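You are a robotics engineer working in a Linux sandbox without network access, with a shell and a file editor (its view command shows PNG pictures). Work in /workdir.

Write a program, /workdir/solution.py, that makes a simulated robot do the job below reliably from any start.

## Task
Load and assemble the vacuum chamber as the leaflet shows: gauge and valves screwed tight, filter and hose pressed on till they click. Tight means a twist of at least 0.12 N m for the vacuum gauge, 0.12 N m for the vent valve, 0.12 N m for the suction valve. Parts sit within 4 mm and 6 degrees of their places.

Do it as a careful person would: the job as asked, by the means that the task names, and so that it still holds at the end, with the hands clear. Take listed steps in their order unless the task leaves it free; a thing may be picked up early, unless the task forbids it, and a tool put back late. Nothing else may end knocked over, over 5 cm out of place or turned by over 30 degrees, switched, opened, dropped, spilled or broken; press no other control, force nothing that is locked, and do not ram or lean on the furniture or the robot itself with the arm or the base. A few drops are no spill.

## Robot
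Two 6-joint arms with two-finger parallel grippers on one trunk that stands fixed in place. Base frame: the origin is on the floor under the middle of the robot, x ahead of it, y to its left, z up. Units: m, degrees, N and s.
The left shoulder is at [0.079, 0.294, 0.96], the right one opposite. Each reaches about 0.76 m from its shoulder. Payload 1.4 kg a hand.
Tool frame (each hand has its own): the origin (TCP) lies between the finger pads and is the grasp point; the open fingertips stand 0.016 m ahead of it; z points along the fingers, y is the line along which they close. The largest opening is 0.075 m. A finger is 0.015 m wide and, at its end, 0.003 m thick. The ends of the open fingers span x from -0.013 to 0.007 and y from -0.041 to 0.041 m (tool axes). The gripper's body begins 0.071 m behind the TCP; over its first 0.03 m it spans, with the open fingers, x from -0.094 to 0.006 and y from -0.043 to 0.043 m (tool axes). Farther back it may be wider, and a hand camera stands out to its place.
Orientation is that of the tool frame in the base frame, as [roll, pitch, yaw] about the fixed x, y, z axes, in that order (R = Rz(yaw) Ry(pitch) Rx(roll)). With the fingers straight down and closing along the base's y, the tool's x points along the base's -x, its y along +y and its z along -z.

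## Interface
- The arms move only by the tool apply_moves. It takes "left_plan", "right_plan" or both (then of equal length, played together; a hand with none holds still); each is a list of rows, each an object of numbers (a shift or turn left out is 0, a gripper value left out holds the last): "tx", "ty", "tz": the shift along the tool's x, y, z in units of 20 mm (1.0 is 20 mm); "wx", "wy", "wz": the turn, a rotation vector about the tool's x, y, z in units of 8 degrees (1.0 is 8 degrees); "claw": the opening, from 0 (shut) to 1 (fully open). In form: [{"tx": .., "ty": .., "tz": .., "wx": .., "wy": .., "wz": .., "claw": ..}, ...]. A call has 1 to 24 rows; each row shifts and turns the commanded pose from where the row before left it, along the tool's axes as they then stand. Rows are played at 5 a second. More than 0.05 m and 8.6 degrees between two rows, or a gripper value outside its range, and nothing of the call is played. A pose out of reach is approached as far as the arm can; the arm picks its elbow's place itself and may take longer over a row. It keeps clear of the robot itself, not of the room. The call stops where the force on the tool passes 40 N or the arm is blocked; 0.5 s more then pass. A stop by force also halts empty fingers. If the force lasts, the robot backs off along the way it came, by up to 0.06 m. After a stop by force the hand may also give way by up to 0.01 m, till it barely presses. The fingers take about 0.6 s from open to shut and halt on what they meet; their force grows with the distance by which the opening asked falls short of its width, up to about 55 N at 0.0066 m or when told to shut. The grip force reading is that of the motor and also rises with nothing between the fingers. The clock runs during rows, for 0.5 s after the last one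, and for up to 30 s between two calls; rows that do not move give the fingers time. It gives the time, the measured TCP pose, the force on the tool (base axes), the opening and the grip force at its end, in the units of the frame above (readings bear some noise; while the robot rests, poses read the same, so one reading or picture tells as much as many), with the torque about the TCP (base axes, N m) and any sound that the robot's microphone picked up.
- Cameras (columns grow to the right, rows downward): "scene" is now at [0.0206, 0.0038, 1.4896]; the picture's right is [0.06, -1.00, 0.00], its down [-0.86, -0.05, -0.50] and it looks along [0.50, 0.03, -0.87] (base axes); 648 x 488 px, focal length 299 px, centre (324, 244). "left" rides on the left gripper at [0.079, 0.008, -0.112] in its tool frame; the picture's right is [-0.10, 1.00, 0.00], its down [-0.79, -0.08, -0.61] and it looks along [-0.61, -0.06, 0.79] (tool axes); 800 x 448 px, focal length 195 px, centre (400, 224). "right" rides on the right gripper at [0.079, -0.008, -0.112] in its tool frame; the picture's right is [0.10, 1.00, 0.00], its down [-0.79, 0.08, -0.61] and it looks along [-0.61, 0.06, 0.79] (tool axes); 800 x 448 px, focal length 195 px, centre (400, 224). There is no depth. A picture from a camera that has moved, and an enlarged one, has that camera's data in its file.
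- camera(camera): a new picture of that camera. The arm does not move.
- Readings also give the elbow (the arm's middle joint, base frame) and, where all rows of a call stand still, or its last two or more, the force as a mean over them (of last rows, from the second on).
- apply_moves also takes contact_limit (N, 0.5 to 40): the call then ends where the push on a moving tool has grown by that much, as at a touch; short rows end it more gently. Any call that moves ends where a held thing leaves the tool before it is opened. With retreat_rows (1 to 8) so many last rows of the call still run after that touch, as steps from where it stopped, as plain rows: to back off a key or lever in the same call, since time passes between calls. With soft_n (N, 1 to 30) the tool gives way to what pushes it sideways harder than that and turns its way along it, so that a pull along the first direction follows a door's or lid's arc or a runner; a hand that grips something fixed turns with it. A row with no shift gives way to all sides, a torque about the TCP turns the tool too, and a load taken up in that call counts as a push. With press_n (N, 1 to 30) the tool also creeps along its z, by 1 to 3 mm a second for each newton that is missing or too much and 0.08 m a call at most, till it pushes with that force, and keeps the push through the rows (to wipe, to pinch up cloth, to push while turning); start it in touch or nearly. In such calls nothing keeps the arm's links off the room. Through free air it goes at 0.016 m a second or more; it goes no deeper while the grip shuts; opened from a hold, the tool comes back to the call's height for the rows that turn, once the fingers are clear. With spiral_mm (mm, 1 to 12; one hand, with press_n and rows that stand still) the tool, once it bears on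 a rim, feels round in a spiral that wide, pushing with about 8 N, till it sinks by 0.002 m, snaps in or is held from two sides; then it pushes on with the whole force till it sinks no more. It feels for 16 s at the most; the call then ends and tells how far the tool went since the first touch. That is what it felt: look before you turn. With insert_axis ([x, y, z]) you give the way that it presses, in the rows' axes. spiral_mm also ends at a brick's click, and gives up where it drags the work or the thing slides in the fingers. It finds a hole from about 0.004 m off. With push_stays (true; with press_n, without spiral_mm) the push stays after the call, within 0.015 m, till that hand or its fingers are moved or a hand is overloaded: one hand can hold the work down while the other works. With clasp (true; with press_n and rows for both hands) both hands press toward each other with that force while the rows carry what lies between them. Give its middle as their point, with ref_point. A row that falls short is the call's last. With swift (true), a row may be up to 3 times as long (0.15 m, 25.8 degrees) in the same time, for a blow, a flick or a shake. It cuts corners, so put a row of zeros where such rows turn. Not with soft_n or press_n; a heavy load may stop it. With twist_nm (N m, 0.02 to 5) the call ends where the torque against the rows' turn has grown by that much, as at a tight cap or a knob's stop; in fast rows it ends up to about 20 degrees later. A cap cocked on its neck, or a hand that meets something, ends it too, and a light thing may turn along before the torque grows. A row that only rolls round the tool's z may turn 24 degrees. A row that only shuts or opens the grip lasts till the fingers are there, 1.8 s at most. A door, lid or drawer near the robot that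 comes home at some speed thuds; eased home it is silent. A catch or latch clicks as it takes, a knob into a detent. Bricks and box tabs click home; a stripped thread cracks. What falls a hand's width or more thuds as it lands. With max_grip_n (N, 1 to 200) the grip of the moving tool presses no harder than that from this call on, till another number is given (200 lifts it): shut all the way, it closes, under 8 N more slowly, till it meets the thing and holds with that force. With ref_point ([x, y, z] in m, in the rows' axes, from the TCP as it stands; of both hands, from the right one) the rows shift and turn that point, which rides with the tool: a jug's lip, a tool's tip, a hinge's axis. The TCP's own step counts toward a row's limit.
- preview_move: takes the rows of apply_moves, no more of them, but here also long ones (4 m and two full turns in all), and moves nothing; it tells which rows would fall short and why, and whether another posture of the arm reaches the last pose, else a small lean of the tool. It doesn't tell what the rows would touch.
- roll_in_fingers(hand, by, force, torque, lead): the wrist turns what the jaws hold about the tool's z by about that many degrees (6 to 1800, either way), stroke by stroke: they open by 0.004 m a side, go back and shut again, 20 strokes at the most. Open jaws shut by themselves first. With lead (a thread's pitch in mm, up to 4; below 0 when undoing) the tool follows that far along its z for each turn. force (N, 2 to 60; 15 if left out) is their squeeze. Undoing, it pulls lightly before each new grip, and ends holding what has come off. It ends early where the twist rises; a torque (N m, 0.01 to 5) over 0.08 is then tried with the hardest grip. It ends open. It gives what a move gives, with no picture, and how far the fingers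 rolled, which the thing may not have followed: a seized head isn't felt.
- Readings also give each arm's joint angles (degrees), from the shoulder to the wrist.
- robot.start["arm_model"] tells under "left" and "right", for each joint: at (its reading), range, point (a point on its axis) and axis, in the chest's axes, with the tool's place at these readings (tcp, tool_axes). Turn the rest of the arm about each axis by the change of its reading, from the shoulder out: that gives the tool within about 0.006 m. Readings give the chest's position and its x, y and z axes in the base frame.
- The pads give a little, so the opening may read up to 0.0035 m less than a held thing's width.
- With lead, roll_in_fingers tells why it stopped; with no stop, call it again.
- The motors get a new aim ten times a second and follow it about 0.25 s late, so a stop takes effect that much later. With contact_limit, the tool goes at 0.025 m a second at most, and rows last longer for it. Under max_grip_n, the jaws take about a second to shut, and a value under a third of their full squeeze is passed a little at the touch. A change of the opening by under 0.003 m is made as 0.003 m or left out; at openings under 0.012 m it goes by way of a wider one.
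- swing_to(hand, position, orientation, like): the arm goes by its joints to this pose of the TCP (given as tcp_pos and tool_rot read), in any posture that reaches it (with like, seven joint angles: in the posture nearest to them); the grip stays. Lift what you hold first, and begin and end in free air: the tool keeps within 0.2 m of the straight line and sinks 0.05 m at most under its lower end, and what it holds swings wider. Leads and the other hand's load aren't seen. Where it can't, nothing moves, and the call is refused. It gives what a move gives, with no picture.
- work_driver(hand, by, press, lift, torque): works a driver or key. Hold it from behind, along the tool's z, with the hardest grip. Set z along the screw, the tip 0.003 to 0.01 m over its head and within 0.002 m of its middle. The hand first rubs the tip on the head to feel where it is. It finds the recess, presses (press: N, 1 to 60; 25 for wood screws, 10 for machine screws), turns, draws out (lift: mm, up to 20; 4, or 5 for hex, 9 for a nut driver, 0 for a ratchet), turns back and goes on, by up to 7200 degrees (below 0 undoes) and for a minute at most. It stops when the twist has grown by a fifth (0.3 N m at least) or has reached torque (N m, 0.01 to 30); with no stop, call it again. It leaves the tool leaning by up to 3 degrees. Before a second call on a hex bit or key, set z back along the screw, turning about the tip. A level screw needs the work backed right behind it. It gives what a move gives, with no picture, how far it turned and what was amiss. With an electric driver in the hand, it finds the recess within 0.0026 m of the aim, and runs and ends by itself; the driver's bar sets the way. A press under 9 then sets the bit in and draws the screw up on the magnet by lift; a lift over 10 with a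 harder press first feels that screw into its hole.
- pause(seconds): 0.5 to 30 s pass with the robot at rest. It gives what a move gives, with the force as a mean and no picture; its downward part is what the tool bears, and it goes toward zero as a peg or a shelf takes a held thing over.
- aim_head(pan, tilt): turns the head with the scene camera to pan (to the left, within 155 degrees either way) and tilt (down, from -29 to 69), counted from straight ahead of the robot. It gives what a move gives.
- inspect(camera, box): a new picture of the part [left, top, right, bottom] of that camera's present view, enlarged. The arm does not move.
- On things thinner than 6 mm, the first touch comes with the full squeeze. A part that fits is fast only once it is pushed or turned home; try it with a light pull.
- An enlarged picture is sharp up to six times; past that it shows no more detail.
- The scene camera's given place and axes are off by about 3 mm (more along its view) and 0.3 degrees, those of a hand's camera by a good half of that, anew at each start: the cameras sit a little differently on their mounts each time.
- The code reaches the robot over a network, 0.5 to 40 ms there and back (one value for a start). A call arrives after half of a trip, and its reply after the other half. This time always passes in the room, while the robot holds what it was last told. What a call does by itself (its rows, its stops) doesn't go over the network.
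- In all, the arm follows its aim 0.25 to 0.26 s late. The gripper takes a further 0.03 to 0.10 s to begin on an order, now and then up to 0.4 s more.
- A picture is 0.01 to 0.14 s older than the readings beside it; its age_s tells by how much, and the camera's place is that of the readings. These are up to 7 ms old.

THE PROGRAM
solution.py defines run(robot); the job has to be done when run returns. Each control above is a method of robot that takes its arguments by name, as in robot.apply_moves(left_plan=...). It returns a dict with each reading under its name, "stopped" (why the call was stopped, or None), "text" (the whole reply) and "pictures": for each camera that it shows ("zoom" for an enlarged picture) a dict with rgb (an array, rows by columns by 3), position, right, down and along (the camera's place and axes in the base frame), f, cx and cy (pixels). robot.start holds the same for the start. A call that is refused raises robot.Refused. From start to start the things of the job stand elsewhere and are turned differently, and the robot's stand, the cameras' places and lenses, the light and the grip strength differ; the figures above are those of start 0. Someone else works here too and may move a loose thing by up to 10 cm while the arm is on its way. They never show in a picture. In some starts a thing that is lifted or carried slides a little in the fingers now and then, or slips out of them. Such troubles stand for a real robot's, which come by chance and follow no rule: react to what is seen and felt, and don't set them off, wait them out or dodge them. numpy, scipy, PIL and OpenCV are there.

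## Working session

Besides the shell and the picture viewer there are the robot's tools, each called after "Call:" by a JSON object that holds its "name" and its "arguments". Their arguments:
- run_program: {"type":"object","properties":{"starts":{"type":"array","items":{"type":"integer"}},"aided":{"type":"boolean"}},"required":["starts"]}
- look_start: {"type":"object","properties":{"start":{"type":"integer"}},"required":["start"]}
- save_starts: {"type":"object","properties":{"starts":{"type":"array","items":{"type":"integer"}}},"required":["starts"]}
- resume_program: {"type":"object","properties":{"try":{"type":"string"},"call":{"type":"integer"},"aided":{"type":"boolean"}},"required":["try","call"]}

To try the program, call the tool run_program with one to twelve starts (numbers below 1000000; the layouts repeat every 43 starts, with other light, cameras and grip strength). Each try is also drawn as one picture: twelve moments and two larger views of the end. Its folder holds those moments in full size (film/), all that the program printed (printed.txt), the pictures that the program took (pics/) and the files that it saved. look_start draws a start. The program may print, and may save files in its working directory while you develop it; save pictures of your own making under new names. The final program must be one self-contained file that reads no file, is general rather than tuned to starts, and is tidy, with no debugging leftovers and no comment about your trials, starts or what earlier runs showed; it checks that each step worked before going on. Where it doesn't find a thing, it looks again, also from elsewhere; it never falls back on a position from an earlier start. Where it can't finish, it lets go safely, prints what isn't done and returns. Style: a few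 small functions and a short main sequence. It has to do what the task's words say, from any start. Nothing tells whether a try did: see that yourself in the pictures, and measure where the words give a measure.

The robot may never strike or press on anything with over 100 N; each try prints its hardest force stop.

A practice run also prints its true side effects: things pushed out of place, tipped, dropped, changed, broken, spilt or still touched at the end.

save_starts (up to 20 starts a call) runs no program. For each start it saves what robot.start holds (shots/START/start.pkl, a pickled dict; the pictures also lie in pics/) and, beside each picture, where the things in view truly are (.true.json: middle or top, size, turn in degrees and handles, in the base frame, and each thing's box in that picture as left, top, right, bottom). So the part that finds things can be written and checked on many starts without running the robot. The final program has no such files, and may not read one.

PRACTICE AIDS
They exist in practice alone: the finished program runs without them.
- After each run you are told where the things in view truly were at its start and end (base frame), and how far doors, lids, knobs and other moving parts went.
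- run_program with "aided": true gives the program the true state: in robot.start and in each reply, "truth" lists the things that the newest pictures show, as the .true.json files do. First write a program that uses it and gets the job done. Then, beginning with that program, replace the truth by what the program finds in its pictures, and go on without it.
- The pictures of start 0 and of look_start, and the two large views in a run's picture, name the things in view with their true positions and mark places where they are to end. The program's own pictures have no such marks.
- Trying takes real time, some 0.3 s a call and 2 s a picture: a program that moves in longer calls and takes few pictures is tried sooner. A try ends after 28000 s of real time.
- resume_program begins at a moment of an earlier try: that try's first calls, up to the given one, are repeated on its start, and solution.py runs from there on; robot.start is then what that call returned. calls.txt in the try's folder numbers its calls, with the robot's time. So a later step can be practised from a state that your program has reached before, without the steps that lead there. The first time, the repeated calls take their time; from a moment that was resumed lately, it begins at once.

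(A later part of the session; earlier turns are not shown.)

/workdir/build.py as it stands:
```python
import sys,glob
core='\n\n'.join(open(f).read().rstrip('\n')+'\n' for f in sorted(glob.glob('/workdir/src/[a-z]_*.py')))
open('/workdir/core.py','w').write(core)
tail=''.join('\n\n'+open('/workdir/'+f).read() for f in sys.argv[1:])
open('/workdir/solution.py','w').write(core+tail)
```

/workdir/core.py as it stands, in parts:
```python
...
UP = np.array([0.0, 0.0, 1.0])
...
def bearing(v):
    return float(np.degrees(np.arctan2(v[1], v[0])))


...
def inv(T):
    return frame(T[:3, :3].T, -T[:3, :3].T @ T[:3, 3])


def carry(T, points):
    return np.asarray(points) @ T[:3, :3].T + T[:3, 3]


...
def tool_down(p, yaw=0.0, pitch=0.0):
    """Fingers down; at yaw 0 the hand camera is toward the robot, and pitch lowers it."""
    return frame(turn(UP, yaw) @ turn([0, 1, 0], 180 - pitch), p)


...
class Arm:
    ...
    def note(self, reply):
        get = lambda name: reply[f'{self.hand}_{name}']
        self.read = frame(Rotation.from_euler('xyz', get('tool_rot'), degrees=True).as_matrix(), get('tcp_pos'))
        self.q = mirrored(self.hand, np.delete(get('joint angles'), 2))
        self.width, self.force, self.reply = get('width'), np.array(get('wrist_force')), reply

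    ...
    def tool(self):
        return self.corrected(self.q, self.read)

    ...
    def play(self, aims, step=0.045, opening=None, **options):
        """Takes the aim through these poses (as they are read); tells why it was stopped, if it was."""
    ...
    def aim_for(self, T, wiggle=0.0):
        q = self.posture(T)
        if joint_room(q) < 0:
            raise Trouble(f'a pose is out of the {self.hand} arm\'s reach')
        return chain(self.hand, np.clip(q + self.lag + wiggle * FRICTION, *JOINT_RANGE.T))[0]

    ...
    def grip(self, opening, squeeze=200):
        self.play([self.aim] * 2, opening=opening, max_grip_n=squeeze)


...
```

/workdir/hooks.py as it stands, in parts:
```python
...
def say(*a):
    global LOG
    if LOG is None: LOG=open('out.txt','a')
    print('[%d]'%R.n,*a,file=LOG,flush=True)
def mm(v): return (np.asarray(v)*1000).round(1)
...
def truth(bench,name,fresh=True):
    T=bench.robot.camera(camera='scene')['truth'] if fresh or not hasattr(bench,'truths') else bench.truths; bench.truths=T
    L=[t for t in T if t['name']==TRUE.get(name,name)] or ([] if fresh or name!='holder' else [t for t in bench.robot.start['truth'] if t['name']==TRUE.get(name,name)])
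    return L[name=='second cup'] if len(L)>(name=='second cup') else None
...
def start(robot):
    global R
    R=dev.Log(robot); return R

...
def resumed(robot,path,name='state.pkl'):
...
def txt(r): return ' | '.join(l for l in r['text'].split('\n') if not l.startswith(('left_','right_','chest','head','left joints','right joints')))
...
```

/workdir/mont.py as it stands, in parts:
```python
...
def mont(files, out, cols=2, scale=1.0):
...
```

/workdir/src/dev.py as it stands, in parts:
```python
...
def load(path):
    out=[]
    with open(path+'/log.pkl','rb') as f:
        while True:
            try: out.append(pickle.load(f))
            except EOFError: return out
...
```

```bash
cd /workdir; cat runs/$(ls runs|tail -1)/out.txt
```

```text
[2] [-65, -60, -55, -50, -45, -40, -35, -30, -25, -20, -15, -10, -5, 0, 5, 10, 15, 20, 25, 30, 35, 40, 45, 50, 55, 60, 65, 70, 75, 80, 85, 90, 95, 100, 105, 110, 115, 120, 125, 130, 135, 140, 145, 150, 155, 160, 165, 170]
[5] gripped ([0.352, 0.022, 0.874], 135.0, 0) ([0.38, 0.069, 0.842], -91.0, 0) F [-2.4 -1.8  0. ] M [0.03, 0.08, -0.01] w 0.0248 21.8 tcp [ 47.1 -28.2  57.6] yaw 135.1 [ 54.  38.  77.  63.  90. -77.] time_s: 379.3
[8] turned ([0.352, 0.019, 0.874], 46.0, 0) ([0.38, 0.069, 0.842], -91.0, 0) F [-0.4 -0.7 -0.2] M [0.01, -0.01, 0.08] w 0.0248 21.7 tcp [ 49.3 -28.3  57.6] yaw 45.9 [48. 48. 58. 72. 90.  6.] time_s: 382.8
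[11] turned ([0.35, 0.019, 0.874], -44.0, 0) ([0.38, 0.069, 0.842], -91.0, 0) F [2.3 2.5 1.8] M [-0.13, -0.01, 0.05] w 0.0248 20.4 tcp [ 49.8 -31.1  56.8] yaw -44.3 [42. 37. 78. 64. 90. 91.] time_s: 386.0
[15] back ([0.35, 0.019, 0.874], -44.0, 0) ([0.38, 0.069, 0.842], -91.0, 0) F [2.1 2.4 0.3] M [-0.03, 0.02, -0.04] w 0.0448 0.2 tcp [ 50.  -27.8  51.2] yaw 134.6 [ 54.  39.  75.  64.  90. -76.] time_s: 392.5
[18] gripped ([0.35, 0.019, 0.874], -44.0, 0) ([0.38, 0.069, 0.842], -91.0, 0) F [-0.5 -0.7  0.4] M [0.12, -0.13, 0.0] w 0.0252 20.9 tcp [ 51.  -29.1  50.6] yaw 134.8 [ 54.  39.  76.  64.  90. -77.] time_s: 394.4
[21] turned ([0.35, 0.022, 0.874], -133.0, 0) ([0.38, 0.069, 0.843], -91.0, 0) F [-3.5 -1.5 -0.8] M [-0.07, -0.08, 0.03] w 0.0252 26.5 tcp [ 49.8 -32.5  51. ] yaw 46.0 [48. 49. 58. 72. 90.  7.] time_s: 398.5
[24] turned ([0.352, 0.021, 0.873], 136.0, 0) ([0.381, 0.067, 0.843], -92.0, 0) F [ 2.6  1.7 -0.4] M [-0.13, 0.28, 0.09] w 0.0252 26.8 tcp [ 46.  -30.7  49.7] yaw -44.4 [43. 38. 77. 63. 90. 92.] time_s: 401.8
[28] back ([0.352, 0.021, 0.873], 136.0, 0) ([0.381, 0.067, 0.842], -92.0, 0) F [ 3.3  3.5 -0.5] M [0.01, -0.01, -0.04] w 0.0451 0.0 tcp [ 50.  -28.4  51.4] yaw 134.6 [ 54.  39.  75.  65.  90. -76.] time_s: 408.3
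[31] gripped ([0.352, 0.021, 0.873], 135.0, 0) ([0.381, 0.067, 0.842], -92.0, 0) F [-0.9 -2.1 -1. ] M [0.04, -0.07, -0.03] w 0.0248 21.1 tcp [ 48.7 -27.9  51.4] yaw 134.7 [ 54.  39.  76.  64.  90. -76.] time_s: 410.5
[34] turned ([0.35, 0.021, 0.873], 46.0, 0) ([0.379, 0.069, 0.843], -94.0, 0) F [-2.  -1.5  0.2] M [0.04, -0.01, 0.07] w 0.0248 20.7 tcp [ 49.2 -31.4  51.7] yaw 45.9 [48. 50. 58. 72. 90.  6.] time_s: 414.4
[37] turned ([0.347, 0.021, 0.872], -44.0, 0) ([0.379, 0.069, 0.842], -94.0, 0) F [ 1.7  2.1 -0.2] M [0.27, -0.15, 0.05] w 0.0248 21.1 tcp [ 47.  -33.9  50.5] yaw -43.8 [43. 38. 77. 64. 90. 91.] time_s: 417.6
[41] back ([0.347, 0.021, 0.872], -43.0, 0) ([0.38, 0.069, 0.842], -94.0, 0) F [1.8 2.5 0. ] M [0.01, 0.03, -0.04] w 0.0448 0.1 tcp [ 48.9 -29.1  51.2] yaw 134.8 [ 54.  39.  75.  64.  90. -76.] time_s: 424.0
[44] gripped ([0.348, 0.021, 0.872], -44.0, 0) ([0.38, 0.069, 0.842], -94.0, 0) F [ 1.8  1.3 -0.1] M [0.01, -0.02, -0.02] w 0.0248 21.2 tcp [ 50.4 -30.2  51.3] yaw 134.8 [ 54.  39.  76.  64.  90. -76.] time_s: 426.2
[47] turned ([0.349, 0.024, 0.873], -133.0, 0) ([0.381, 0.069, 0.843], -93.0, 0) F [-0.2  0.6 -0.3] M [0.1, 0.1, 0.06] w 0.0248 20.7 tcp [ 48.4 -34.4  52.2] yaw 46.1 [48. 50. 57. 73. 90.  6.] time_s: 429.8
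[50] turned ([0.352, 0.023, 0.872], 136.0, 0) ([0.381, 0.069, 0.842], -93.0, 0) F [5.7 5.1 1. ] M [-0.11, 0.22, 0.12] w 0.0248 20.9 tcp [ 42.7 -31.8  50.3] yaw -44.2 [43. 38. 78. 62. 90. 91.] time_s: 432.9
[54] back ([0.352, 0.023, 0.871], 136.0, 0) ([0.381, 0.069, 0.842], -93.0, 0) F [4.1 5.  0.1] M [-0.06, -0.03, -0.05] w 0.0448 0.1 tcp [ 48.1 -29.4  51.8] yaw 134.6 [ 54.  39.  75.  65.  90. -76.] time_s: 439.4
[57] gripped ([0.351, 0.023, 0.872], 135.0, 0) ([0.381, 0.069, 0.842], -93.0, 0) F [0.6 1.1 0. ] M [0.03, -0.04, 0.0] w 0.0248 21.6 tcp [ 46.2 -28.8  52.2] yaw 135.2 [ 54.  39.  76.  64.  90. -77.] time_s: 441.6
[60] turned ([0.349, 0.021, 0.872], 46.0, 0) ([0.38, 0.068, 0.843], -95.0, 0) F [ 1.2  2.1 -0.1] M [0.01, 0.03, 0.09] w 0.0244 21.5 tcp [ 49.  -31.4  52.6] yaw 46.0 [48. 49. 58. 72. 90.  6.] time_s: 445.3
[63] turned ([0.347, 0.021, 0.871], -44.0, 0) ([0.38, 0.068, 0.842], -95.0, 0) F [-0.3 -1.4 -1. ] M [0.2, -0.03, 0.07] w 0.0248 21.4 tcp [ 47.2 -35.3  50.8] yaw -43.7 [43. 38. 78. 64. 90. 91.] time_s: 448.6
[67] back ([0.347, 0.021, 0.871], -44.0, 0) ([0.38, 0.068, 0.842], -95.0, 0) F [ 1.9  4.3 -0.1] M [-0.03, -0.04, -0.06] w 0.0448 0.1 tcp [ 48.9 -29.5  51.5] yaw 135.0 [ 54.  39.  76.  64.  90. -77.] time_s: 455.2
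[70] gripped ([0.347, 0.021, 0.871], -44.0, 0) ([0.38, 0.069, 0.842], -94.0, 0) F [0.3 0.  0.1] M [0.0, 0.02, 0.01] w 0.0248 21.6 tcp [ 49.7 -31.3  51.2] yaw 135.1 [ 54.  39.  76.  65.  90. -77.] time_s: 457.1
[73] turned ([0.347, 0.024, 0.871], -133.0, 0) ([0.38, 0.069, 0.843], -95.0, 0) F [-2.9 -3.7 -0.9] M [-0.05, 0.06, 0.04] w 0.0248 20.7 tcp [ 47.7 -35.9  52.1] yaw 46.3 [48. 50. 58. 73. 89.  6.] time_s: 460.3
[76] turned ([0.35, 0.024, 0.87], 138.0, 0) ([0.38, 0.069, 0.842], -95.0, 0) F [3.1 3.3 0.8] M [-0.02, 0.13, 0.24] w 0.0248 20.9 tcp [ 42.7 -33.4  50.4] yaw -42.8 [43. 38. 77. 63. 90. 90.] time_s: 463.4
[80] back ([0.35, 0.024, 0.87], 138.0, 0) ([0.38, 0.069, 0.842], -95.0, 0) F [-0.8  0.   0.5] M [0.01, -0.04, -0.06] w 0.0448 0.0 tcp [ 47.  -30.8  50.8] yaw 134.9 [ 54.  40.  75.  64.  90. -76.] time_s: 469.9
[83] gripped ([0.349, 0.024, 0.87], 138.0, 0) ([0.38, 0.069, 0.842], -95.0, 0) F [ 1.4  1.2 -0.2] M [0.03, -0.07, -0.02] w 0.0248 21.5 tcp [ 46.1 -29.8  51.6] yaw 135.3 [ 54.  39.  75.  64.  90. -77.] time_s: 471.9
[86] turned ([0.346, 0.028, 0.87], 126.0, 0) ([0.383, 0.069, 0.842], -103.0, 0) F [0.9 2.6 0.8] M [0.03, -0.01, -0.15] w 0.0248 19.9 tcp [ 42.9 -31.4  51.3] yaw 126.8 [ 54.  41.  73.  65.  90. -68.] time_s: 473.2 | stopped in row 4 (right hand): the torque grew by the amount asked; the commanded pose is now the measured one
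[86] SAVED
```

```bash
cd /workdir; grep -n apply runs/020_start4/calls.txt | tail -8 | cut -c1-150; cat > x3.py <<'E'
def run(robot):
    bench=resumed(robot,'020_start4'); P=bench.parts; lid=P['lid']; arm=bench.arms[1]; part=P['vent valve']; arm.aim=arm.read
    def st(tag): 
        r=arm.reply; T=r.get('truth') or []; f=lambda n:[(t['centre'],t['yaw']) for t in T if t['name']==n]
        say(tag,f('vent valve'),f('chamber lid'),f('rim gasket'),'F',arm.force,'M',r['right_moment'],'w',arm.width,r['right_grip_force'],'tcp',mm(carry(inv(lid.T),arm.tool[:3,3])),'yaw',round(bearing(-arm.tool[:3,0]),1),txt(r))
    try:
        stud=carry(lid.T,[0.0485,-0.028,0.056]); arm.aim=arm.aim_for(tool_down(stud,45))
        for y in range(45,-62,-5):
            arm.play([arm.aim_for(tool_down(stud,y))]); arm.note(bench.robot.pause(seconds=0.5)); truth(bench,'lid'); arm.reply['truth']=bench.truths; st(y)
        for y in range(-62,135,20):
            arm.play([arm.aim_for(tool_down(stud,y))]); arm.note(bench.robot.pause(seconds=0.5)); truth(bench,'lid'); arm.reply['truth']=bench.truths; st(y)
    except Exception: say(traceback.format_exc()); print(traceback.format_exc()[-600:])
E
sed -i 's/range(45,-62,-5)/[0,-20,-30,-35,-38,-41,-44,-47,-50,-53,-56,-59,-62]/; s/range(-62,135,20)/range(-59,-20,4)/' x3.py
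python build.py hooks.py x3.py
```

```text
283:283 455.2 s apply_moves
286:286 457.1 s apply_moves
289:289 460.3 s apply_moves
292:292 463.4 s apply_moves
295:295 464.6 s apply_moves
296:296 469.9 s apply_moves
299:299 471.9 s apply_moves
302:302 473.2 s apply_moves
```

Call:
{"name": "resume_program", "arguments": {"try": "runs/020_start4", "call": 289, "aided": true}}

```text
start 4: the program ran to its end; ended at 504 s after 71 calls; force stops 0; side effects: vc vent is still touched; picture: runs/021_start4/film.png
truly, at the start (base frame, m): chamber pot middle [0.382, 0.069, 0.782], turned -90.0 degrees; cup carrier middle [0.328, 0.263, 0.774], turned -79.0 degrees; silicone cup middle [0.277, 0.427, 0.769], turned -133.0 degrees; silicone cup middle [0.254, 0.037, 0.769], turned 107.0 degrees; rim gasket middle [0.524, 0.311, 0.747], turned -89.0 degrees; chamber lid middle [0.362, -0.164, 0.76], turned -93.0 degrees; vacuum gauge middle [0.56, -0.333, 0.764], turned 44.0 degrees; vent valve middle [0.586, -0.044, 0.75], turned -18.0 degrees; suction valve middle [0.598, -0.14, 0.75], turned 50.0 degrees; air filter middle [0.584, -0.205, 0.749], turned 95.0 degrees; hose coupler middle [0.405, 0.435, 0.763], turned -90.0 degrees; fittings holder middle [0.507, -0.174, 0.752], turned -88.0 degrees; vacuum hose middle [0.649, 0.395, 0.754]
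truly, at the end (base frame, m): chamber pot middle [0.382, 0.069, 0.782], turned -90.0 degrees; cup carrier middle [0.38, 0.07, 0.78], turned -90.0 degrees; silicone cup middle [0.379, 0.111, 0.779], turned 16.0 degrees; silicone cup middle [0.38, 0.028, 0.779], turned 89.0 degrees; rim gasket middle [0.38, 0.068, 0.821], turned -60.0 degrees; chamber lid middle [0.38, 0.07, 0.842], turned -78.0 degrees; vacuum gauge middle [0.56, -0.333, 0.764], turned 44.0 degrees; vent valve middle [0.363, 0.018, 0.87], turned 154.0 degrees; suction valve middle [0.598, -0.14, 0.75], turned 50.0 degrees; hose coupler middle [0.405, 0.435, 0.763], turned -90.0 degrees; fittings holder middle [0.507, -0.174, 0.752], turned -88.0 degrees; leaflet middle [0.756, -0.037, 0.873], turned -88.0 degrees
```

```bash
cd /workdir; cat runs/$(ls runs|tail -1)/out.txt
```

```text
[5] 0 [([0.349, 0.024, 0.87], -178.0)] [([0.381, 0.069, 0.842], -94.0)] [([0.381, 0.069, 0.821], -62.0)] F [ 2.6  1.1 -0.4] M [0.2, -0.06, 0.08] w 0.0248 20.8 tcp [ 45.  -34.5  51.1] yaw 1.5 time_s: 464.2
[8] -20 [([0.35, 0.024, 0.87], 161.0)] [([0.381, 0.069, 0.842], -94.0)] [([0.381, 0.069, 0.821], -62.0)] F [ 0.6  1.  -0.2] M [-0.01, 0.13, 0.06] w 0.0248 21.2 tcp [ 44.2 -34.1  50.4] yaw -18.9 time_s: 466.6
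[11] -30 [([0.35, 0.024, 0.87], 152.0)] [([0.381, 0.069, 0.842], -94.0)] [([0.381, 0.069, 0.821], -62.0)] F [2.2 3.4 0.2] M [-0.14, 0.11, 0.13] w 0.0248 20.6 tcp [ 43.6 -33.2  50.5] yaw -28.4 time_s: 468.7
[14] -35 [([0.35, 0.024, 0.87], 147.0)] [([0.381, 0.069, 0.842], -94.0)] [([0.381, 0.069, 0.821], -62.0)] F [2.1 1.5 0.9] M [0.16, -0.12, 0.16] w 0.0248 20.6 tcp [ 43.3 -33.   50.5] yaw -32.8 time_s: 470.4
[17] -38 [([0.35, 0.024, 0.87], 144.0)] [([0.381, 0.069, 0.842], -94.0)] [([0.381, 0.069, 0.821], -62.0)] F [ 1.6  4.2 -0.7] M [-0.01, 0.0, 0.16] w 0.0248 20.9 tcp [ 43.3 -33.1  50.4] yaw -36.0 time_s: 472.2
[20] -41 [([0.35, 0.024, 0.87], 141.0)] [([0.381, 0.069, 0.842], -94.0)] [([0.381, 0.069, 0.821], -62.0)] F [ 2.4  3.4 -0.1] M [-0.02, 0.06, 0.16] w 0.0248 20.9 tcp [ 43.1 -32.9  50.4] yaw -38.9 time_s: 473.9
[23] -44 [([0.35, 0.024, 0.87], 138.0)] [([0.381, 0.069, 0.842], -94.0)] [([0.381, 0.069, 0.821], -62.0)] F [2.8 3.1 0.4] M [-0.01, 0.09, 0.2] w 0.0248 20.9 tcp [ 43.2 -32.9  50.3] yaw -42.0 time_s: 475.7
[26] -47 [([0.35, 0.023, 0.87], 136.0)] [([0.381, 0.068, 0.842], -95.0)] [([0.381, 0.069, 0.821], -62.0)] F [ 2.5  2.8 -0.5] M [-0.02, 0.1, 0.18] w 0.0248 20.5 tcp [ 43.1 -32.9  50.3] yaw -44.8 time_s: 477.4
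[29] -50 [([0.35, 0.024, 0.87], 133.0)] [([0.381, 0.068, 0.842], -95.0)] [([0.381, 0.069, 0.821], -62.0)] F [ 1.6  2.7 -0.7] M [0.13, -0.15, 0.23] w 0.0248 21.1 tcp [ 43.  -32.9  50.2] yaw -47.4 time_s: 479.2
[32] -53 [([0.35, 0.023, 0.87], 130.0)] [([0.381, 0.068, 0.842], -95.0)] [([0.381, 0.069, 0.821], -62.0)] F [ 0.8  3.5 -0.8] M [0.06, 0.01, 0.27] w 0.0248 20.9 tcp [ 43.  -32.9  50.2] yaw -50.5 time_s: 480.9
[35] -56 [([0.349, 0.024, 0.87], 128.0)] [([0.382, 0.067, 0.842], -97.0)] [([0.381, 0.068, 0.821], -63.0)] F [3.3 3.  0.7] M [0.03, 0.1, 0.32] w 0.0248 20.2 tcp [ 42.8 -33.5  50.2] yaw -53.1 time_s: 482.7
[38] -59 [([0.348, 0.025, 0.87], 125.0)] [([0.383, 0.067, 0.842], -100.0)] [([0.381, 0.068, 0.821], -63.0)] F [ 2.9  3.7 -0.3] M [0.02, 0.01, 0.29] w 0.0248 21.2 tcp [ 41.4 -34.1  50.2] yaw -56.2 time_s: 484.4
[41] -62 [([0.347, 0.027, 0.87], 123.0)] [([0.383, 0.067, 0.842], -102.0)] [([0.382, 0.068, 0.821], -63.0)] F [ 0.8  2.9 -1.3] M [0.0, -0.09, 0.28] w 0.0248 21.6 tcp [ 40.  -35.1  50.1] yaw -58.9 time_s: 486.2
[44] -59 [([0.347, 0.026, 0.87], 124.0)] [([0.383, 0.067, 0.842], -102.0)] [([0.382, 0.068, 0.821], -63.0)] F [-2.   0.2 -2.3] M [0.09, -0.08, 0.04] w 0.0248 21.2 tcp [ 40.9 -35.3  49.9] yaw -58.4 time_s: 487.9
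[47] -55 [([0.347, 0.024, 0.87], 126.0)] [([0.382, 0.066, 0.843], -100.0)] [([0.382, 0.068, 0.821], -63.0)] F [-3.1 -0.6 -2. ] M [0.07, 0.03, -0.11] w 0.0248 21.5 tcp [ 42.7 -35.4  50. ] yaw -55.0 time_s: 489.7
[50] -51 [([0.35, 0.023, 0.87], 129.0)] [([0.382, 0.067, 0.843], -97.0)] [([0.382, 0.068, 0.821], -62.0)] F [-1.9 -1.  -3.1] M [0.04, 0.09, -0.04] w 0.0248 21.0 tcp [ 44.2 -32.8  50.2] yaw -51.2 time_s: 491.4
[53] -47 [([0.352, 0.022, 0.87], 132.0)] [([0.382, 0.067, 0.843], -94.0)] [([0.382, 0.068, 0.821], -61.0)] F [-1.9 -0.9  0.8] M [0.12, 0.08, -0.12] w 0.0248 20.6 tcp [ 45.6 -31.7  50.2] yaw -47.8 time_s: 493.1
[56] -43 [([0.355, 0.02, 0.87], 135.0)] [([0.382, 0.067, 0.842], -91.0)] [([0.382, 0.068, 0.821], -61.0)] F [-2.3 -1.2  0.5] M [-0.02, 0.05, -0.16] w 0.0248 20.6 tcp [ 46.2 -29.7  50.2] yaw -44.2 time_s: 494.9
[59] -39 [([0.356, 0.019, 0.87], 139.0)] [([0.382, 0.067, 0.842], -88.0)] [([0.382, 0.068, 0.821], -61.0)] F [-1.7 -2.  -0.7] M [0.04, 0.03, -0.16] w 0.0248 20.8 tcp [ 46.5 -28.9  50.2] yaw -40.2 time_s: 496.6
[62] -35 [([0.358, 0.019, 0.87], 143.0)] [([0.381, 0.068, 0.843], -85.0)] [([0.382, 0.068, 0.821], -61.0)] F [-1.5 -1.9 -0.7] M [0.06, 0.02, -0.15] w 0.0248 20.7 tcp [ 46.9 -27.5  50.3] yaw -36.2 time_s: 498.4
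[65] -31 [([0.359, 0.018, 0.87], 146.0)] [([0.379, 0.069, 0.843], -82.0)] [([0.381, 0.068, 0.821], -60.0)] F [-1.9 -2.7  0.5] M [0.08, 0.03, -0.18] w 0.0248 20.8 tcp [ 47.5 -27.2  50.2] yaw -32.5 time_s: 500.1
[68] -27 [([0.362, 0.018, 0.87], 150.0)] [([0.379, 0.069, 0.843], -80.0)] [([0.38, 0.068, 0.821], -60.0)] F [-1.8 -2.   0.2] M [0.04, 0.03, -0.19] w 0.0248 20.9 tcp [ 47.9 -25.2  50.4] yaw -28.4 time_s: 501.9
[71] -23 [([0.363, 0.018, 0.87], 154.0)] [([0.38, 0.07, 0.842], -78.0)] [([0.38, 0.068, 0.821], -60.0)] F [-1.9 -1.9  0.5] M [0.07, 0.04, -0.16] w 0.0248 20.9 tcp [ 48.2 -23.9  50.4] yaw -24.7 time_s: 503.6
```

```bash
cd /workdir; cat > x3.py <<'E'
def run(robot):
    bench=resumed(robot,'020_start4'); P=bench.parts; lid=P['lid']; arm=bench.arms[1]; part=P['vent valve']; arm.aim=arm.read
    def st(tag): 
        r=arm.reply; T=truth(bench,'lid') and bench.truths; f=lambda n:[(t['centre'],t['yaw']) for t in T if t['name']==n]
        say(tag,f('vent valve'),f('chamber lid'),[x[1] for x in f('rim gasket')+f('chamber pot')],'F',arm.force,'M',r['right_moment'],'w',arm.width,'tcp',mm(carry(inv(lid.T),arm.tool[:3,3])),'yaw',round(bearing(-arm.tool[:3,0]),1),txt(r))
    try:
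        stud=carry(lid.T,[0.045,-0.033,0.056]); arm.aim=arm.aim_for(tool_down(stud,45))
        arm.play([arm.aim_for(tool_down(stud,y)) for y in (30,0,-20)]); arm.grip(0.045)
        arm.play([arm.aim_for(tool_down(stud,y)) for y in np.linspace(-20,160,24)]); arm.grip(0,55); st('grip')
        stud=stud-0.022*UP
        for y in range(160,30,-10):
            arm.play([arm.aim_for(tool_down(stud,y))]*3); st(y)
    except Exception: say(traceback.format_exc()); print(traceback.format_exc()[-600:])
E
python build.py hooks.py x3.py
```

```text
(no output)
```

Call:
{"name": "resume_program", "arguments": {"try": "runs/020_start4", "call": 289, "aided": true}}

```text
start 4: the program ran to its end; ended at 488 s after 33 calls; force stops 0; side effects: vc vent is still touched; picture: runs/022_start4/film.png
truly, at the start (base frame, m): chamber pot middle [0.382, 0.069, 0.782], turned -90.0 degrees; cup carrier middle [0.328, 0.263, 0.774], turned -79.0 degrees; silicone cup middle [0.277, 0.427, 0.769], turned -133.0 degrees; silicone cup middle [0.254, 0.037, 0.769], turned 107.0 degrees; rim gasket middle [0.524, 0.311, 0.747], turned -89.0 degrees; chamber lid middle [0.362, -0.164, 0.76], turned -93.0 degrees; vacuum gauge middle [0.56, -0.333, 0.764], turned 44.0 degrees; vent valve middle [0.586, -0.044, 0.75], turned -18.0 degrees; suction valve middle [0.598, -0.14, 0.75], turned 50.0 degrees; air filter middle [0.584, -0.205, 0.749], turned 95.0 degrees; hose coupler middle [0.405, 0.435, 0.763], turned -90.0 degrees; fittings holder middle [0.507, -0.174, 0.752], turned -88.0 degrees; vacuum hose middle [0.649, 0.395, 0.754]
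truly, at the end (base frame, m): chamber pot middle [0.382, 0.069, 0.782], turned -90.0 degrees; cup carrier middle [0.38, 0.07, 0.78], turned -90.0 degrees; silicone cup middle [0.38, 0.111, 0.779], turned 16.0 degrees; silicone cup middle [0.38, 0.028, 0.779], turned 89.0 degrees; rim gasket middle [0.383, 0.068, 0.821], turned -66.0 degrees; chamber lid middle [0.384, 0.069, 0.842], turned -116.0 degrees; vacuum gauge middle [0.56, -0.333, 0.764], turned 44.0 degrees; vent valve middle [0.339, 0.038, 0.87], turned 110.0 degrees; suction valve middle [0.598, -0.14, 0.75], turned 50.0 degrees; air filter middle [0.584, -0.205, 0.749], turned 95.0 degrees; hose coupler middle [0.405, 0.435, 0.763], turned -90.0 degrees; fittings holder middle [0.507, -0.174, 0.752], turned -88.0 degrees; leaflet middle [0.756, -0.037, 0.873], turned -88.0 degrees
```

```bash
cd /workdir; cat runs/$(ls runs|tail -1)/out.txt
```

```text
[7] grip [([0.35, 0.023, 0.87], 161.0)] [([0.38, 0.068, 0.842], -94.0)] [-62.0, -90.0] F [ 1.  -0.5 -1.7] M [0.09, -0.03, 0.06] w 0.0244 tcp [ 45.  -30.4  52.1] yaw 160.3 time_s: 471.3
[9] 160 [([0.35, 0.023, 0.87], 161.0)] [([0.38, 0.068, 0.842], -94.0)] [-62.0, -90.0] F [0.8 3.3 8.8] M [-0.19, 0.39, 0.01] w 0.0244 tcp [ 45.5 -30.   50.7] yaw 160.3 time_s: 472.4
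[11] 150 [([0.35, 0.023, 0.87], 152.0)] [([0.381, 0.068, 0.843], -94.0)] [-62.0, -90.0] F [ 0.3 -0.1  6.3] M [-0.36, 0.42, 0.08] w 0.0244 tcp [ 46.4 -30.1  50.8] yaw 151.5 time_s: 473.8
[13] 140 [([0.35, 0.023, 0.87], 142.0)] [([0.382, 0.067, 0.843], -95.0)] [-63.0, -90.0] F [-1.2 -1.8  4.4] M [-0.21, 0.44, 0.13] w 0.0244 tcp [ 46.3 -30.   50.7] yaw 142.0 time_s: 475.1
[15] 130 [([0.35, 0.022, 0.87], 133.0)] [([0.382, 0.067, 0.843], -96.0)] [-63.0, -90.0] F [-0.5 -0.4  5.4] M [-0.18, 0.44, 0.21] w 0.0244 tcp [ 46.7 -29.7  50.7] yaw 132.4 time_s: 476.4
[17] 120 [([0.349, 0.026, 0.87], 126.0)] [([0.384, 0.068, 0.842], -100.0)] [-63.0, -90.0] F [-2.6 -2.   4.1] M [-0.06, 0.01, 0.6] w 0.0244 tcp [ 44.  -30.   50.6] yaw 124.5 time_s: 477.8
[19] 110 [([0.345, 0.031, 0.87], 120.0)] [([0.384, 0.069, 0.842], -106.0)] [-65.0, -90.0] F [-3.  -1.   4.6] M [-0.29, 0.02, 0.74] w 0.0244 tcp [ 39.8 -34.2  50.7] yaw 116.5 time_s: 479.1
[21] 100 [([0.34, 0.036, 0.87], 112.0)] [([0.384, 0.068, 0.842], -114.0)] [-65.0, -90.0] F [-3.9 -1.5  4.5] M [-0.05, -0.07, 0.8] w 0.0248 tcp [ 35.3 -38.4  50.6] yaw 106.7 time_s: 480.4
[23] 90 [([0.34, 0.036, 0.87], 112.0)] [([0.384, 0.068, 0.842], -114.0)] [-65.0, -90.0] F [-3.4 -1.1  5.3] M [0.0, -0.02, 0.65] w 0.0259 tcp [ 37.3 -38.2  50.2] yaw 95.5 time_s: 481.8
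[25] 80 [([0.34, 0.036, 0.87], 112.0)] [([0.384, 0.068, 0.842], -114.0)] [-65.0, -90.0] F [-4.5 -2.4  3.9] M [0.07, -0.1, 0.3] w 0.0259 tcp [ 39.5 -39.5  50.1] yaw 83.3 time_s: 483.1
[27] 70 [([0.34, 0.036, 0.87], 112.0)] [([0.384, 0.068, 0.842], -114.0)] [-65.0, -90.0] F [-5.  -2.7  4. ] M [0.02, -0.01, -0.01] w 0.0244 tcp [ 41.7 -41.6  50.3] yaw 71.6 time_s: 484.4
[29] 60 [([0.34, 0.036, 0.87], 121.0)] [([0.383, 0.068, 0.842], -114.0)] [-65.0, -90.0] F [-5.4 -3.8  4. ] M [0.16, -0.42, 0.15] w 0.0204 tcp [ 41.6 -43.9  50.1] yaw 61.3 time_s: 485.8
[31] 50 [([0.34, 0.036, 0.87], 113.0)] [([0.383, 0.068, 0.842], -114.0)] [-65.0, -90.0] F [-4.5 -0.7  4.5] M [0.06, -0.38, 0.25] w 0.0204 tcp [ 41.1 -44.7  49.7] yaw 53.1 time_s: 487.1
[33] 40 [([0.339, 0.038, 0.87], 110.0)] [([0.384, 0.069, 0.842], -116.0)] [-66.0, -90.0] F [-2.5  5.2  8.3] M [-0.33, -0.5, 0.97] w 0.0207 tcp [ 38.8 -45.9  49.9] yaw 47.3 time_s: 488.4
```

```bash
cd /workdir; cat refine.py r3.py; ls runs/016_start4 runs/017_start4 runs/01[0-3]*/ | head -120; ls v | head -80
```

```text
"""offline: joint refinement of shape parameters, bodies and cameras"""
import sys,pickle; sys.path.insert(0,'/workdir/src')
from core import *; import dev; from mont import mont
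TRUE={'chamber pot':'pot','cup carrier':'carrier','silicone cup':'cup','rim gasket':'gasket','chamber lid':'lid','vacuum gauge':'gauge','air filter':'filter','hose coupler':'coupler','vent valve':'vent valve','suction valve':'suction valve'}
class O2(Outline):
    def keep(self,mask):
        if not hasattr(self,'which'): self.which=np.arange(len(self.local))
        self.which=self.which[mask]; self.local=self.local[mask]
def spacing(pic,b): return max(b.radius/22,2.5/pic.scale(b.middle))
def refine(sets,build,par,free,iters=5,mmreach=(1.5,1,0.8,0.6,0.6),prior=2.0):
    names=list(free)
    for it in range(iters):
        S=build(par); SD=[build({**par,n:par[n]+0.002}) for n in names]
        Hs=np.eye(len(names))/prior**2; gs=np.zeros(len(names)); back=[]
        for B,V in sets:
            for b in B:
                if b.name in S: b.solids=S[b.name]
            movers=list({id(b):b for b in [*B,*(v.camera for v in V)] if b.doubt.any()}.values()); col={id(b):6*i for i,b in enumerate(movers)}
            n=6*len(movers); d=np.concatenate([b.doubt for b in movers]); H=np.zeros((n+len(names),)*2); g=np.zeros(len(H)); H[:n,:n]=np.eye(n)
            for b in movers:
                if not hasattr(b,'moved'): b.moved=np.zeros(6)
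                g[col[id(b)]:col[id(b)]+6]=-b.moved
            for v0 in V:
                for b in B:
                    if not v0.inside(v0.project(b.middle),-v0.scale(b.middle)*b.radius) or carry(inv(v0.camera.T),b.middle)[2]<0.03: continue
                    mmr=mmreach[min(it,len(mmreach)-1)]; v=v0.reduced(b.middle,6500/mmr)
                    o=O2(v,b,[*v0.blk,*B])
                    if len(o.local)<8: continue
                    r=max(2,round(mmr/1000*v.scale(b.middle))); off,cl=o.offsets(r); sl=o.slopes(); X=o.points(); J=np.zeros((len(X),len(H)))
                    for m,s in ((b,1),(v.camera,-1)):
                        if id(m) in col: J[:,col[id(m)]:col[id(m)]+6]=s*np.c_[np.cross(X-m.middle,sl),sl]*m.doubt
                    if b.name in S:
                        eye=carry(inv(b.T),v.camera.p); sp=spacing(v,b); base=np.vstack([e for s in b.solids for e in s.edges(eye,sp)])
                        for k,sd in enumerate(SD):
                            if all(np.array_equal(x.corners,y.corners) and np.array_equal(getattr(x,'rings',0),getattr(y,'rings',0)) for x,y in zip(sd[b.name],b.solids)): continue
                            e=np.vstack([e for s in sd[b.name] for e in s.edges(eye,sp)])
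                            if len(e)==len(base): J[:,n+k]=((((e-base)[o.which,:3]/0.002).clip(-0.003,0.003)@b.T[:3,:3].T)*sl).sum(1)
                    w=o.weight*cl/(1+(2.5*off/r)**2)**2/(0.4*r)**2*min(1,60/len(off))
                    H+=J.T@(J*w[:,None]); g+=J.T@(w*off)
            Hi=np.linalg.inv(H[:n,:n]); Hs+=H[n:,n:]-H[n:,:n]@Hi@H[:n,n:]; gs+=g[n:]-H[n:,:n]@Hi@g[:n]; back.append((movers,Hi,H[:n,n:],g[:n],d))
        st=np.linalg.solve(Hs,gs) if names else np.zeros(0)
        for movers,Hi,C,g,d in back:
            for b,t in zip(movers,((Hi@(g-C@st))).reshape(-1,6)): b.moved+=t; b.nudge(t*b.doubt)
        for n_,s in zip(names,st): par[n_]+=float(np.clip(s,-1,1))
    if names:
        sd=np.sqrt(np.diag(np.linalg.inv(Hs))); print(' '.join(f'{n}={par[n]:.2f}({s:.2f})' for n,s in zip(names,sd)))
    return par
class Fake:
    def __init__(s,start): s.start=start
def scenes(path,S,skip=lambda n:False):
    P=dev.pics(path); L=dev.load(path); st=dict(L[0]['reply']); st['pictures']={p['cam']:p for p in P[:3]}
    errs=pickle.load(open(path+'/state.pkl','rb'))[1]; arms={h:Arm(Fake(st),h) for h in SIDE}
    for a,e in zip(arms.values(),errs): a.set_errors(e)
    out={}
    for p in P[3:]:
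        if p['cam']=='scene' or not p['truth'] or skip(p['n']): continue
        a=arms[p['cam']]; a.note(p['state']); key=(p['cam'],a.read.tobytes())
        if key not in out:
            cam=Body(a.tool@a.eye); cam.doubt=spread(1,1,5,5); out[key]=([],[],cam,set())
        B,V,cam,seen=out[key]; v=Picture.of(p); v.camera=cam; v.blk=a.bodies()[:1]; v.n=p['n']; V.append(v)
        for t in p['truth']:
            n=TRUE.get(t['name'])
            if n in S and t['tilt']<=1 and (n,tuple(t['centre'])) not in seen:
                seen.add((n,tuple(t['centre']))); c=np.array(t['centre']); h=t['size'][2]/2; on=t['foot_top_z'][0]==0.74
                if not on and n in ('coupler',): continue
                b=Body(frame(turn(UP,t['yaw']),[c[0],c[1],0.74 if on else c[2]-h]),S[n]); b.name=n; b.doubt=spread(0 if on else 0.5,0.4 if n!='gauge' else 10,0.3,0 if on else 0.3); b.T0=b.T; B.append(b)
    return [(B,V) for B,V,_,_ in out.values() if len(B)>1]
def sheet(sets,name,out='v/a.jpg',cols=4,size=400,most=12):
    ims=[]
    for B,V in sets:
        for v in V:
            for b in B:
                if b.name==name and v.scale(b.middle)*b.radius>60 and v.inside(v.project(b.middle)):
                    im=dev.draw(v,[Outline(v,b,[*v.blk,*B])],scale=2,gain=min(2.5,110/np.median(v.rgb))); u=v.project(b.middle)*2; k=v.scale(b.middle)*b.radius*2.1
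                    ims.append(cv2.warpAffine(im,np.array([[2*k/size,0,u[0]-k],[0,2*k/size,u[1]-k]]),(size,size),flags=cv2.WARP_INVERSE_MAP|cv2.INTER_LINEAR))
    mont([ims[i] for i in np.unique(np.linspace(0,len(ims)-1,most).astype(int))],out,cols,1)
from r1 import *
sets,par=pickle.load(open('/tmp/r1.pkl','rb'))
def crop(n,name,local,size=400,mm_=14):
    for B,V in sets:
        for v in V:
            if v.n==n:
                b=[b for b in B if b.name==name][0]; out=[]
                for az,r,z in local:
                    toward=bearing(v.camera.p-b.p); p=b.p+heading(toward+az)*r/1000+UP*z/1000
                    u=v.project(p); k=v.scale(p)*mm_/1000; M=np.array([[2*k/size,0,u[0]-k],[0,2*k/size,u[1]-k]])
                    im=cv2.convertScaleAbs(cv2.warpAffine(v.rgb[:,:,::-1].copy(),M,(size,size),flags=cv2.WARP_INVERSE_MAP|cv2.INTER_CUBIC),alpha=min(2.5,110/np.median(v.rgb)))
                    for q in (Outline(v,b,[*v.blk,*B]).pixels()-(u-k))*size/2/k: cv2.circle(im,(int(q[0]),int(q[1])),2,(255,0,255),-1)
                    out.append(im)
                return out
    print('no',n); return []

sets+=scenes('runs/012_start4',build(par),lambda n:n not in (142,))
B,V=sets[-1]; fit(V,[b for b in B if b.name=='lid'],{V[0].camera:spread(1,1,5,5)},V[0].blk,(6,3,1.5,.8))
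ims=crop(142,'lid',[(0,80,10),(70,80,10),(-70,80,10),(160,80,10)],mm_=20)+crop(142,'lid',[(0,0,30),(60,56,20),(-60,56,20)],mm_=22)+crop(43,'carrier',[(0,0,62),(0,75,2),(80,70,2),(50,42,8),(-130,42,8)],mm_=18)
mont(ims,'v/a.jpg',4,1)
runs/010_start4/:
calls.txt
f006_001_pot.jpg
f007_002_carrier.jpg
f008_003_first_cup.jpg
f009_004_second_cup.jpg
f010_005_gasket.jpg
f011_006_lid.jpg
film
film.png
log.pkl
out.txt
pics
printed.txt
solution.py

runs/011_start4/:
calls.txt
f006_001_pot.jpg
f007_002_carrier.jpg
f008_003_first_cup.jpg
f009_004_second_cup.jpg
f010_005_gasket.jpg
f011_006_lid.jpg
f012_007_holder.jpg
f013_008_suction_valve.jpg
f013_009_suction_valve.jpg
f014_010_vent_valve.jpg
f014_011_vent_valve.jpg
f015_012_gauge.jpg
f015_013_gauge.jpg
f016_014_filter.jpg
f016_015_filter.jpg
f017_016_coupler.jpg
f017_017_coupler.jpg
f020_018_pot.jpg
f022_019_pot.jpg
f024_020_pot.jpg
f026_021_pot.jpg
f029_022_pot.jpg
f031_023_pot.jpg
f033_024_pot.jpg
f035_025_pot.jpg
f039_026_carrier.jpg
f041_027_carrier.jpg
film
film.png
log.pkl
out.txt
pics
printed.txt
solution.py
state.pkl

runs/012_start4/:
calls.txt
f006_001_pot.jpg
f007_002_carrier.jpg
f008_003_first_cup.jpg
f009_004_second_cup.jpg
f010_005_gasket.jpg
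f011_006_lid.jpg
f012_007_holder.jpg
f013_008_suction_valve.jpg
f013_009_suction_valve.jpg
f014_010_vent_valve.jpg
f014_011_vent_valve.jpg
f015_012_gauge.jpg
f015_013_gauge.jpg
f016_014_filter.jpg
f016_015_filter.jpg
f017_016_coupler.jpg
f017_017_coupler.jpg
f020_018_pot.jpg
f022_019_pot.jpg
f024_020_pot.jpg
f026_021_pot.jpg
f029_022_pot.jpg
f031_023_pot.jpg
f033_024_pot.jpg
f035_025_pot.jpg
f039_026_carrier.jpg
f041_027_carrier.jpg
f043_028_carrier.jpg
f049_029_carrier.jpg
f050_030_pot.jpg
f054_031_carrier.jpg
f055_032_pot.jpg
f059_033_carrier.jpg
f060_034_pot.jpg
f067_035_first_cup.jpg
f069_036_first_cup.jpg
f071_037_first_cup.jpg
f078_038_first_cup.jpg
f079_039_carrier.jpg
f083_040_first_cup.jpg
f084_041_carrier.jpg
f088_042_first_cup.jpg
f089_043_carrier.jpg
f097_044_second_cup.jpg
f103_045_second_cup.jpg
f104_046_carrier.jpg
f107_047_second_cup.jpg
f108_048_carrier.jpg
f115_049_gasket.jpg
f117_050_gasket.jpg
f119_051_gasket.jpg
f125_052_gasket.jpg
f126_053_pot.jpg
f129_054_gasket.jpg
f130_055_pot.jpg
f134_056_gasket.jpg
f135_057_pot.jpg
f142_058_lid.jpg
f149_059_lid.jpg
f150_060_gasket.jpg
f154_061_lid.jpg
f155_062_gasket.jpg
f157_063_lid.jpg
f158_064_gasket.jpg
a.jpg
a.png
b.png
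```

```bash
cd /workdir; ls runs/016_start4/*.jpg runs/017_start4/*.jpg runs/016_start4/pics/*zoom.png runs/017_start4/pics/*zoom.png runs/019_start4/pics/*zoom.png; cat mont.py; python - <<'E'
import pickle,json
s=pickle.load(open('/workdir/shots/4/start.pkl','rb'))
import glob
for f in glob.glob('/workdir/shots/4/pics/*scene*.true.json'):
    d=json.load(open(f))
    for t in (d if isinstance(d,list) else d.get('things',d)): print(t)
E
```

```text
runs/016_start4/f005_001_vent_valve.jpg
runs/016_start4/f013_002_vent_valve.jpg
runs/016_start4/f014_003_lid.jpg
runs/016_start4/f018_004_vent_valve.jpg
runs/016_start4/f019_005_lid.jpg
runs/016_start4/pics/206_zoom.png
runs/016_start4/pics/215_zoom.png
runs/016_start4/pics/216_zoom.png
runs/016_start4/pics/220_zoom.png
runs/016_start4/pics/221_zoom.png
runs/017_start4/end.jpg
runs/017_start4/pics/247_zoom.png
runs/019_start4/pics/250_zoom.png
runs/019_start4/pics/254_zoom.png
import sys, cv2, numpy as np
def mont(files, out, cols=2, scale=1.0):
    ims=[cv2.imread(f) if isinstance(f,str) else f for f in files]
    ims=[cv2.resize(i,None,fx=scale,fy=scale,interpolation=cv2.INTER_CUBIC if scale>1 else cv2.INTER_AREA) if scale!=1 else i for i in ims]
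    h=max(i.shape[0] for i in ims); w=max(i.shape[1] for i in ims)
    rows=(len(ims)+cols-1)//cols
    M=np.zeros((rows*h,cols*w,3),np.uint8)
    for k,i in enumerate(ims):
        M[(k//cols)*h:(k//cols)*h+i.shape[0],(k%cols)*w:(k%cols)*w+i.shape[1]]=i
    cv2.imwrite(out,M)
if __name__=='__main__':
    mont(sys.argv[4:],sys.argv[1],int(sys.argv[2]),float(sys.argv[3]))
{'name': 'chamber pot', 'centre': [0.382, 0.069, 0.782], 'size': [0.16, 0.16, 0.085], 'yaw': -90.0, 'tilt': 0, 'foot_top_z': [0.74, 0.825], 'box': [292, 197, 361, 271]}
{'name': 'cup carrier', 'centre': [0.328, 0.263, 0.774], 'size': [0.15, 0.15, 0.068], 'yaw': -79.0, 'tilt': 0, 'foot_top_z': [0.74, 0.808], 'box': [215, 223, 276, 278]}
{'name': 'silicone cup', 'centre': [0.277, 0.427, 0.769], 'size': [0.043, 0.043, 0.058], 'yaw': -133.0, 'tilt': 0, 'foot_top_z': [0.74, 0.798], 'box': [156, 239, 184, 265]}
{'name': 'silicone cup', 'centre': [0.254, 0.037, 0.769], 'size': [0.043, 0.043, 0.058], 'yaw': 107.0, 'tilt': 0, 'foot_top_z': [0.74, 0.798], 'box': [321, 275, 342, 300]}
{'name': 'rim gasket', 'centre': [0.524, 0.311, 0.747], 'size': [0.173, 0.173, 0.015], 'yaw': -89.0, 'tilt': 0, 'foot_top_z': [0.74, 0.755], 'box': [216, 160, 280, 211]}
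{'name': 'chamber lid', 'centre': [0.362, -0.164, 0.76], 'size': [0.172, 0.172, 0.041], 'yaw': -93.0, 'tilt': 0, 'foot_top_z': [0.74, 0.781], 'box': [384, 230, 458, 297]}
{'name': 'vacuum gauge', 'centre': [0.56, -0.333, 0.764], 'size': [0.048, 0.048, 0.048], 'yaw': 44.0, 'tilt': 0, 'foot_top_z': [0.74, 0.788], 'box': [482, 188, 504, 210]}
{'name': 'vent valve', 'centre': [0.586, -0.044, 0.75], 'size': [0.024, 0.026, 0.054], 'yaw': -18.0, 'tilt': 91, 'foot_top_z': [0.733, 0.767], 'box': [369, 174, 389, 187]}
{'name': 'suction valve', 'centre': [0.598, -0.14, 0.75], 'size': [0.024, 0.026, 0.054], 'yaw': 50.0, 'tilt': 91, 'foot_top_z': [0.733, 0.767], 'box': [406, 176, 423, 192]}
{'name': 'air filter', 'centre': [0.584, -0.205, 0.749], 'size': [0.018, 0.018, 0.034], 'yaw': 95.0, 'tilt': 93, 'foot_top_z': [0.737, 0.761], 'box': [435, 183, 443, 197]}
{'name': 'hose coupler', 'centre': [0.405, 0.435, 0.763], 'size': [0.022, 0.022, 0.033], 'yaw': -90.0, 'tilt': 0, 'foot_top_z': [0.746, 0.779], 'box': [184, 202, 195, 216]}
{'name': 'fittings holder', 'centre': [0.507, -0.174, 0.752], 'size': [0.27, 0.06, 0.024], 'yaw': -88.0, 'tilt': 0, 'foot_top_z': [0.74, 0.764], 'box': [374, 197, 481, 230]}
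{'name': 'vacuum hose', 'centre': [0.649, 0.395, 0.754], 'corners': [[0.776, 0.451, 0.744], [0.64, 0.489, 0.744], [0.42, 0.435, 0.768], [0.703, 0.224, 0.815]], 'top_z': 0.815, 'box': [189, 113, 292, 203]}
```

```bash
cd /workdir; python - <<'E'
import cv2,numpy as np
from mont import mont
def c(f,g=None):
    im=cv2.imread(f); im=cv2.convertScaleAbs(im,alpha=min(2.5,110/np.median(im))); return im
fs=['runs/016_start4/pics/206_zoom.png','runs/016_start4/pics/215_zoom.png','runs/016_start4/pics/220_zoom.png','runs/019_start4/pics/254_zoom.png','runs/016_start4/f018_004_vent_valve.jpg','runs/017_start4/pics/247_zoom.png']
mont([c(f) for f in fs],'v/a.jpg',2,1)
E
```

```text
(no output)
```

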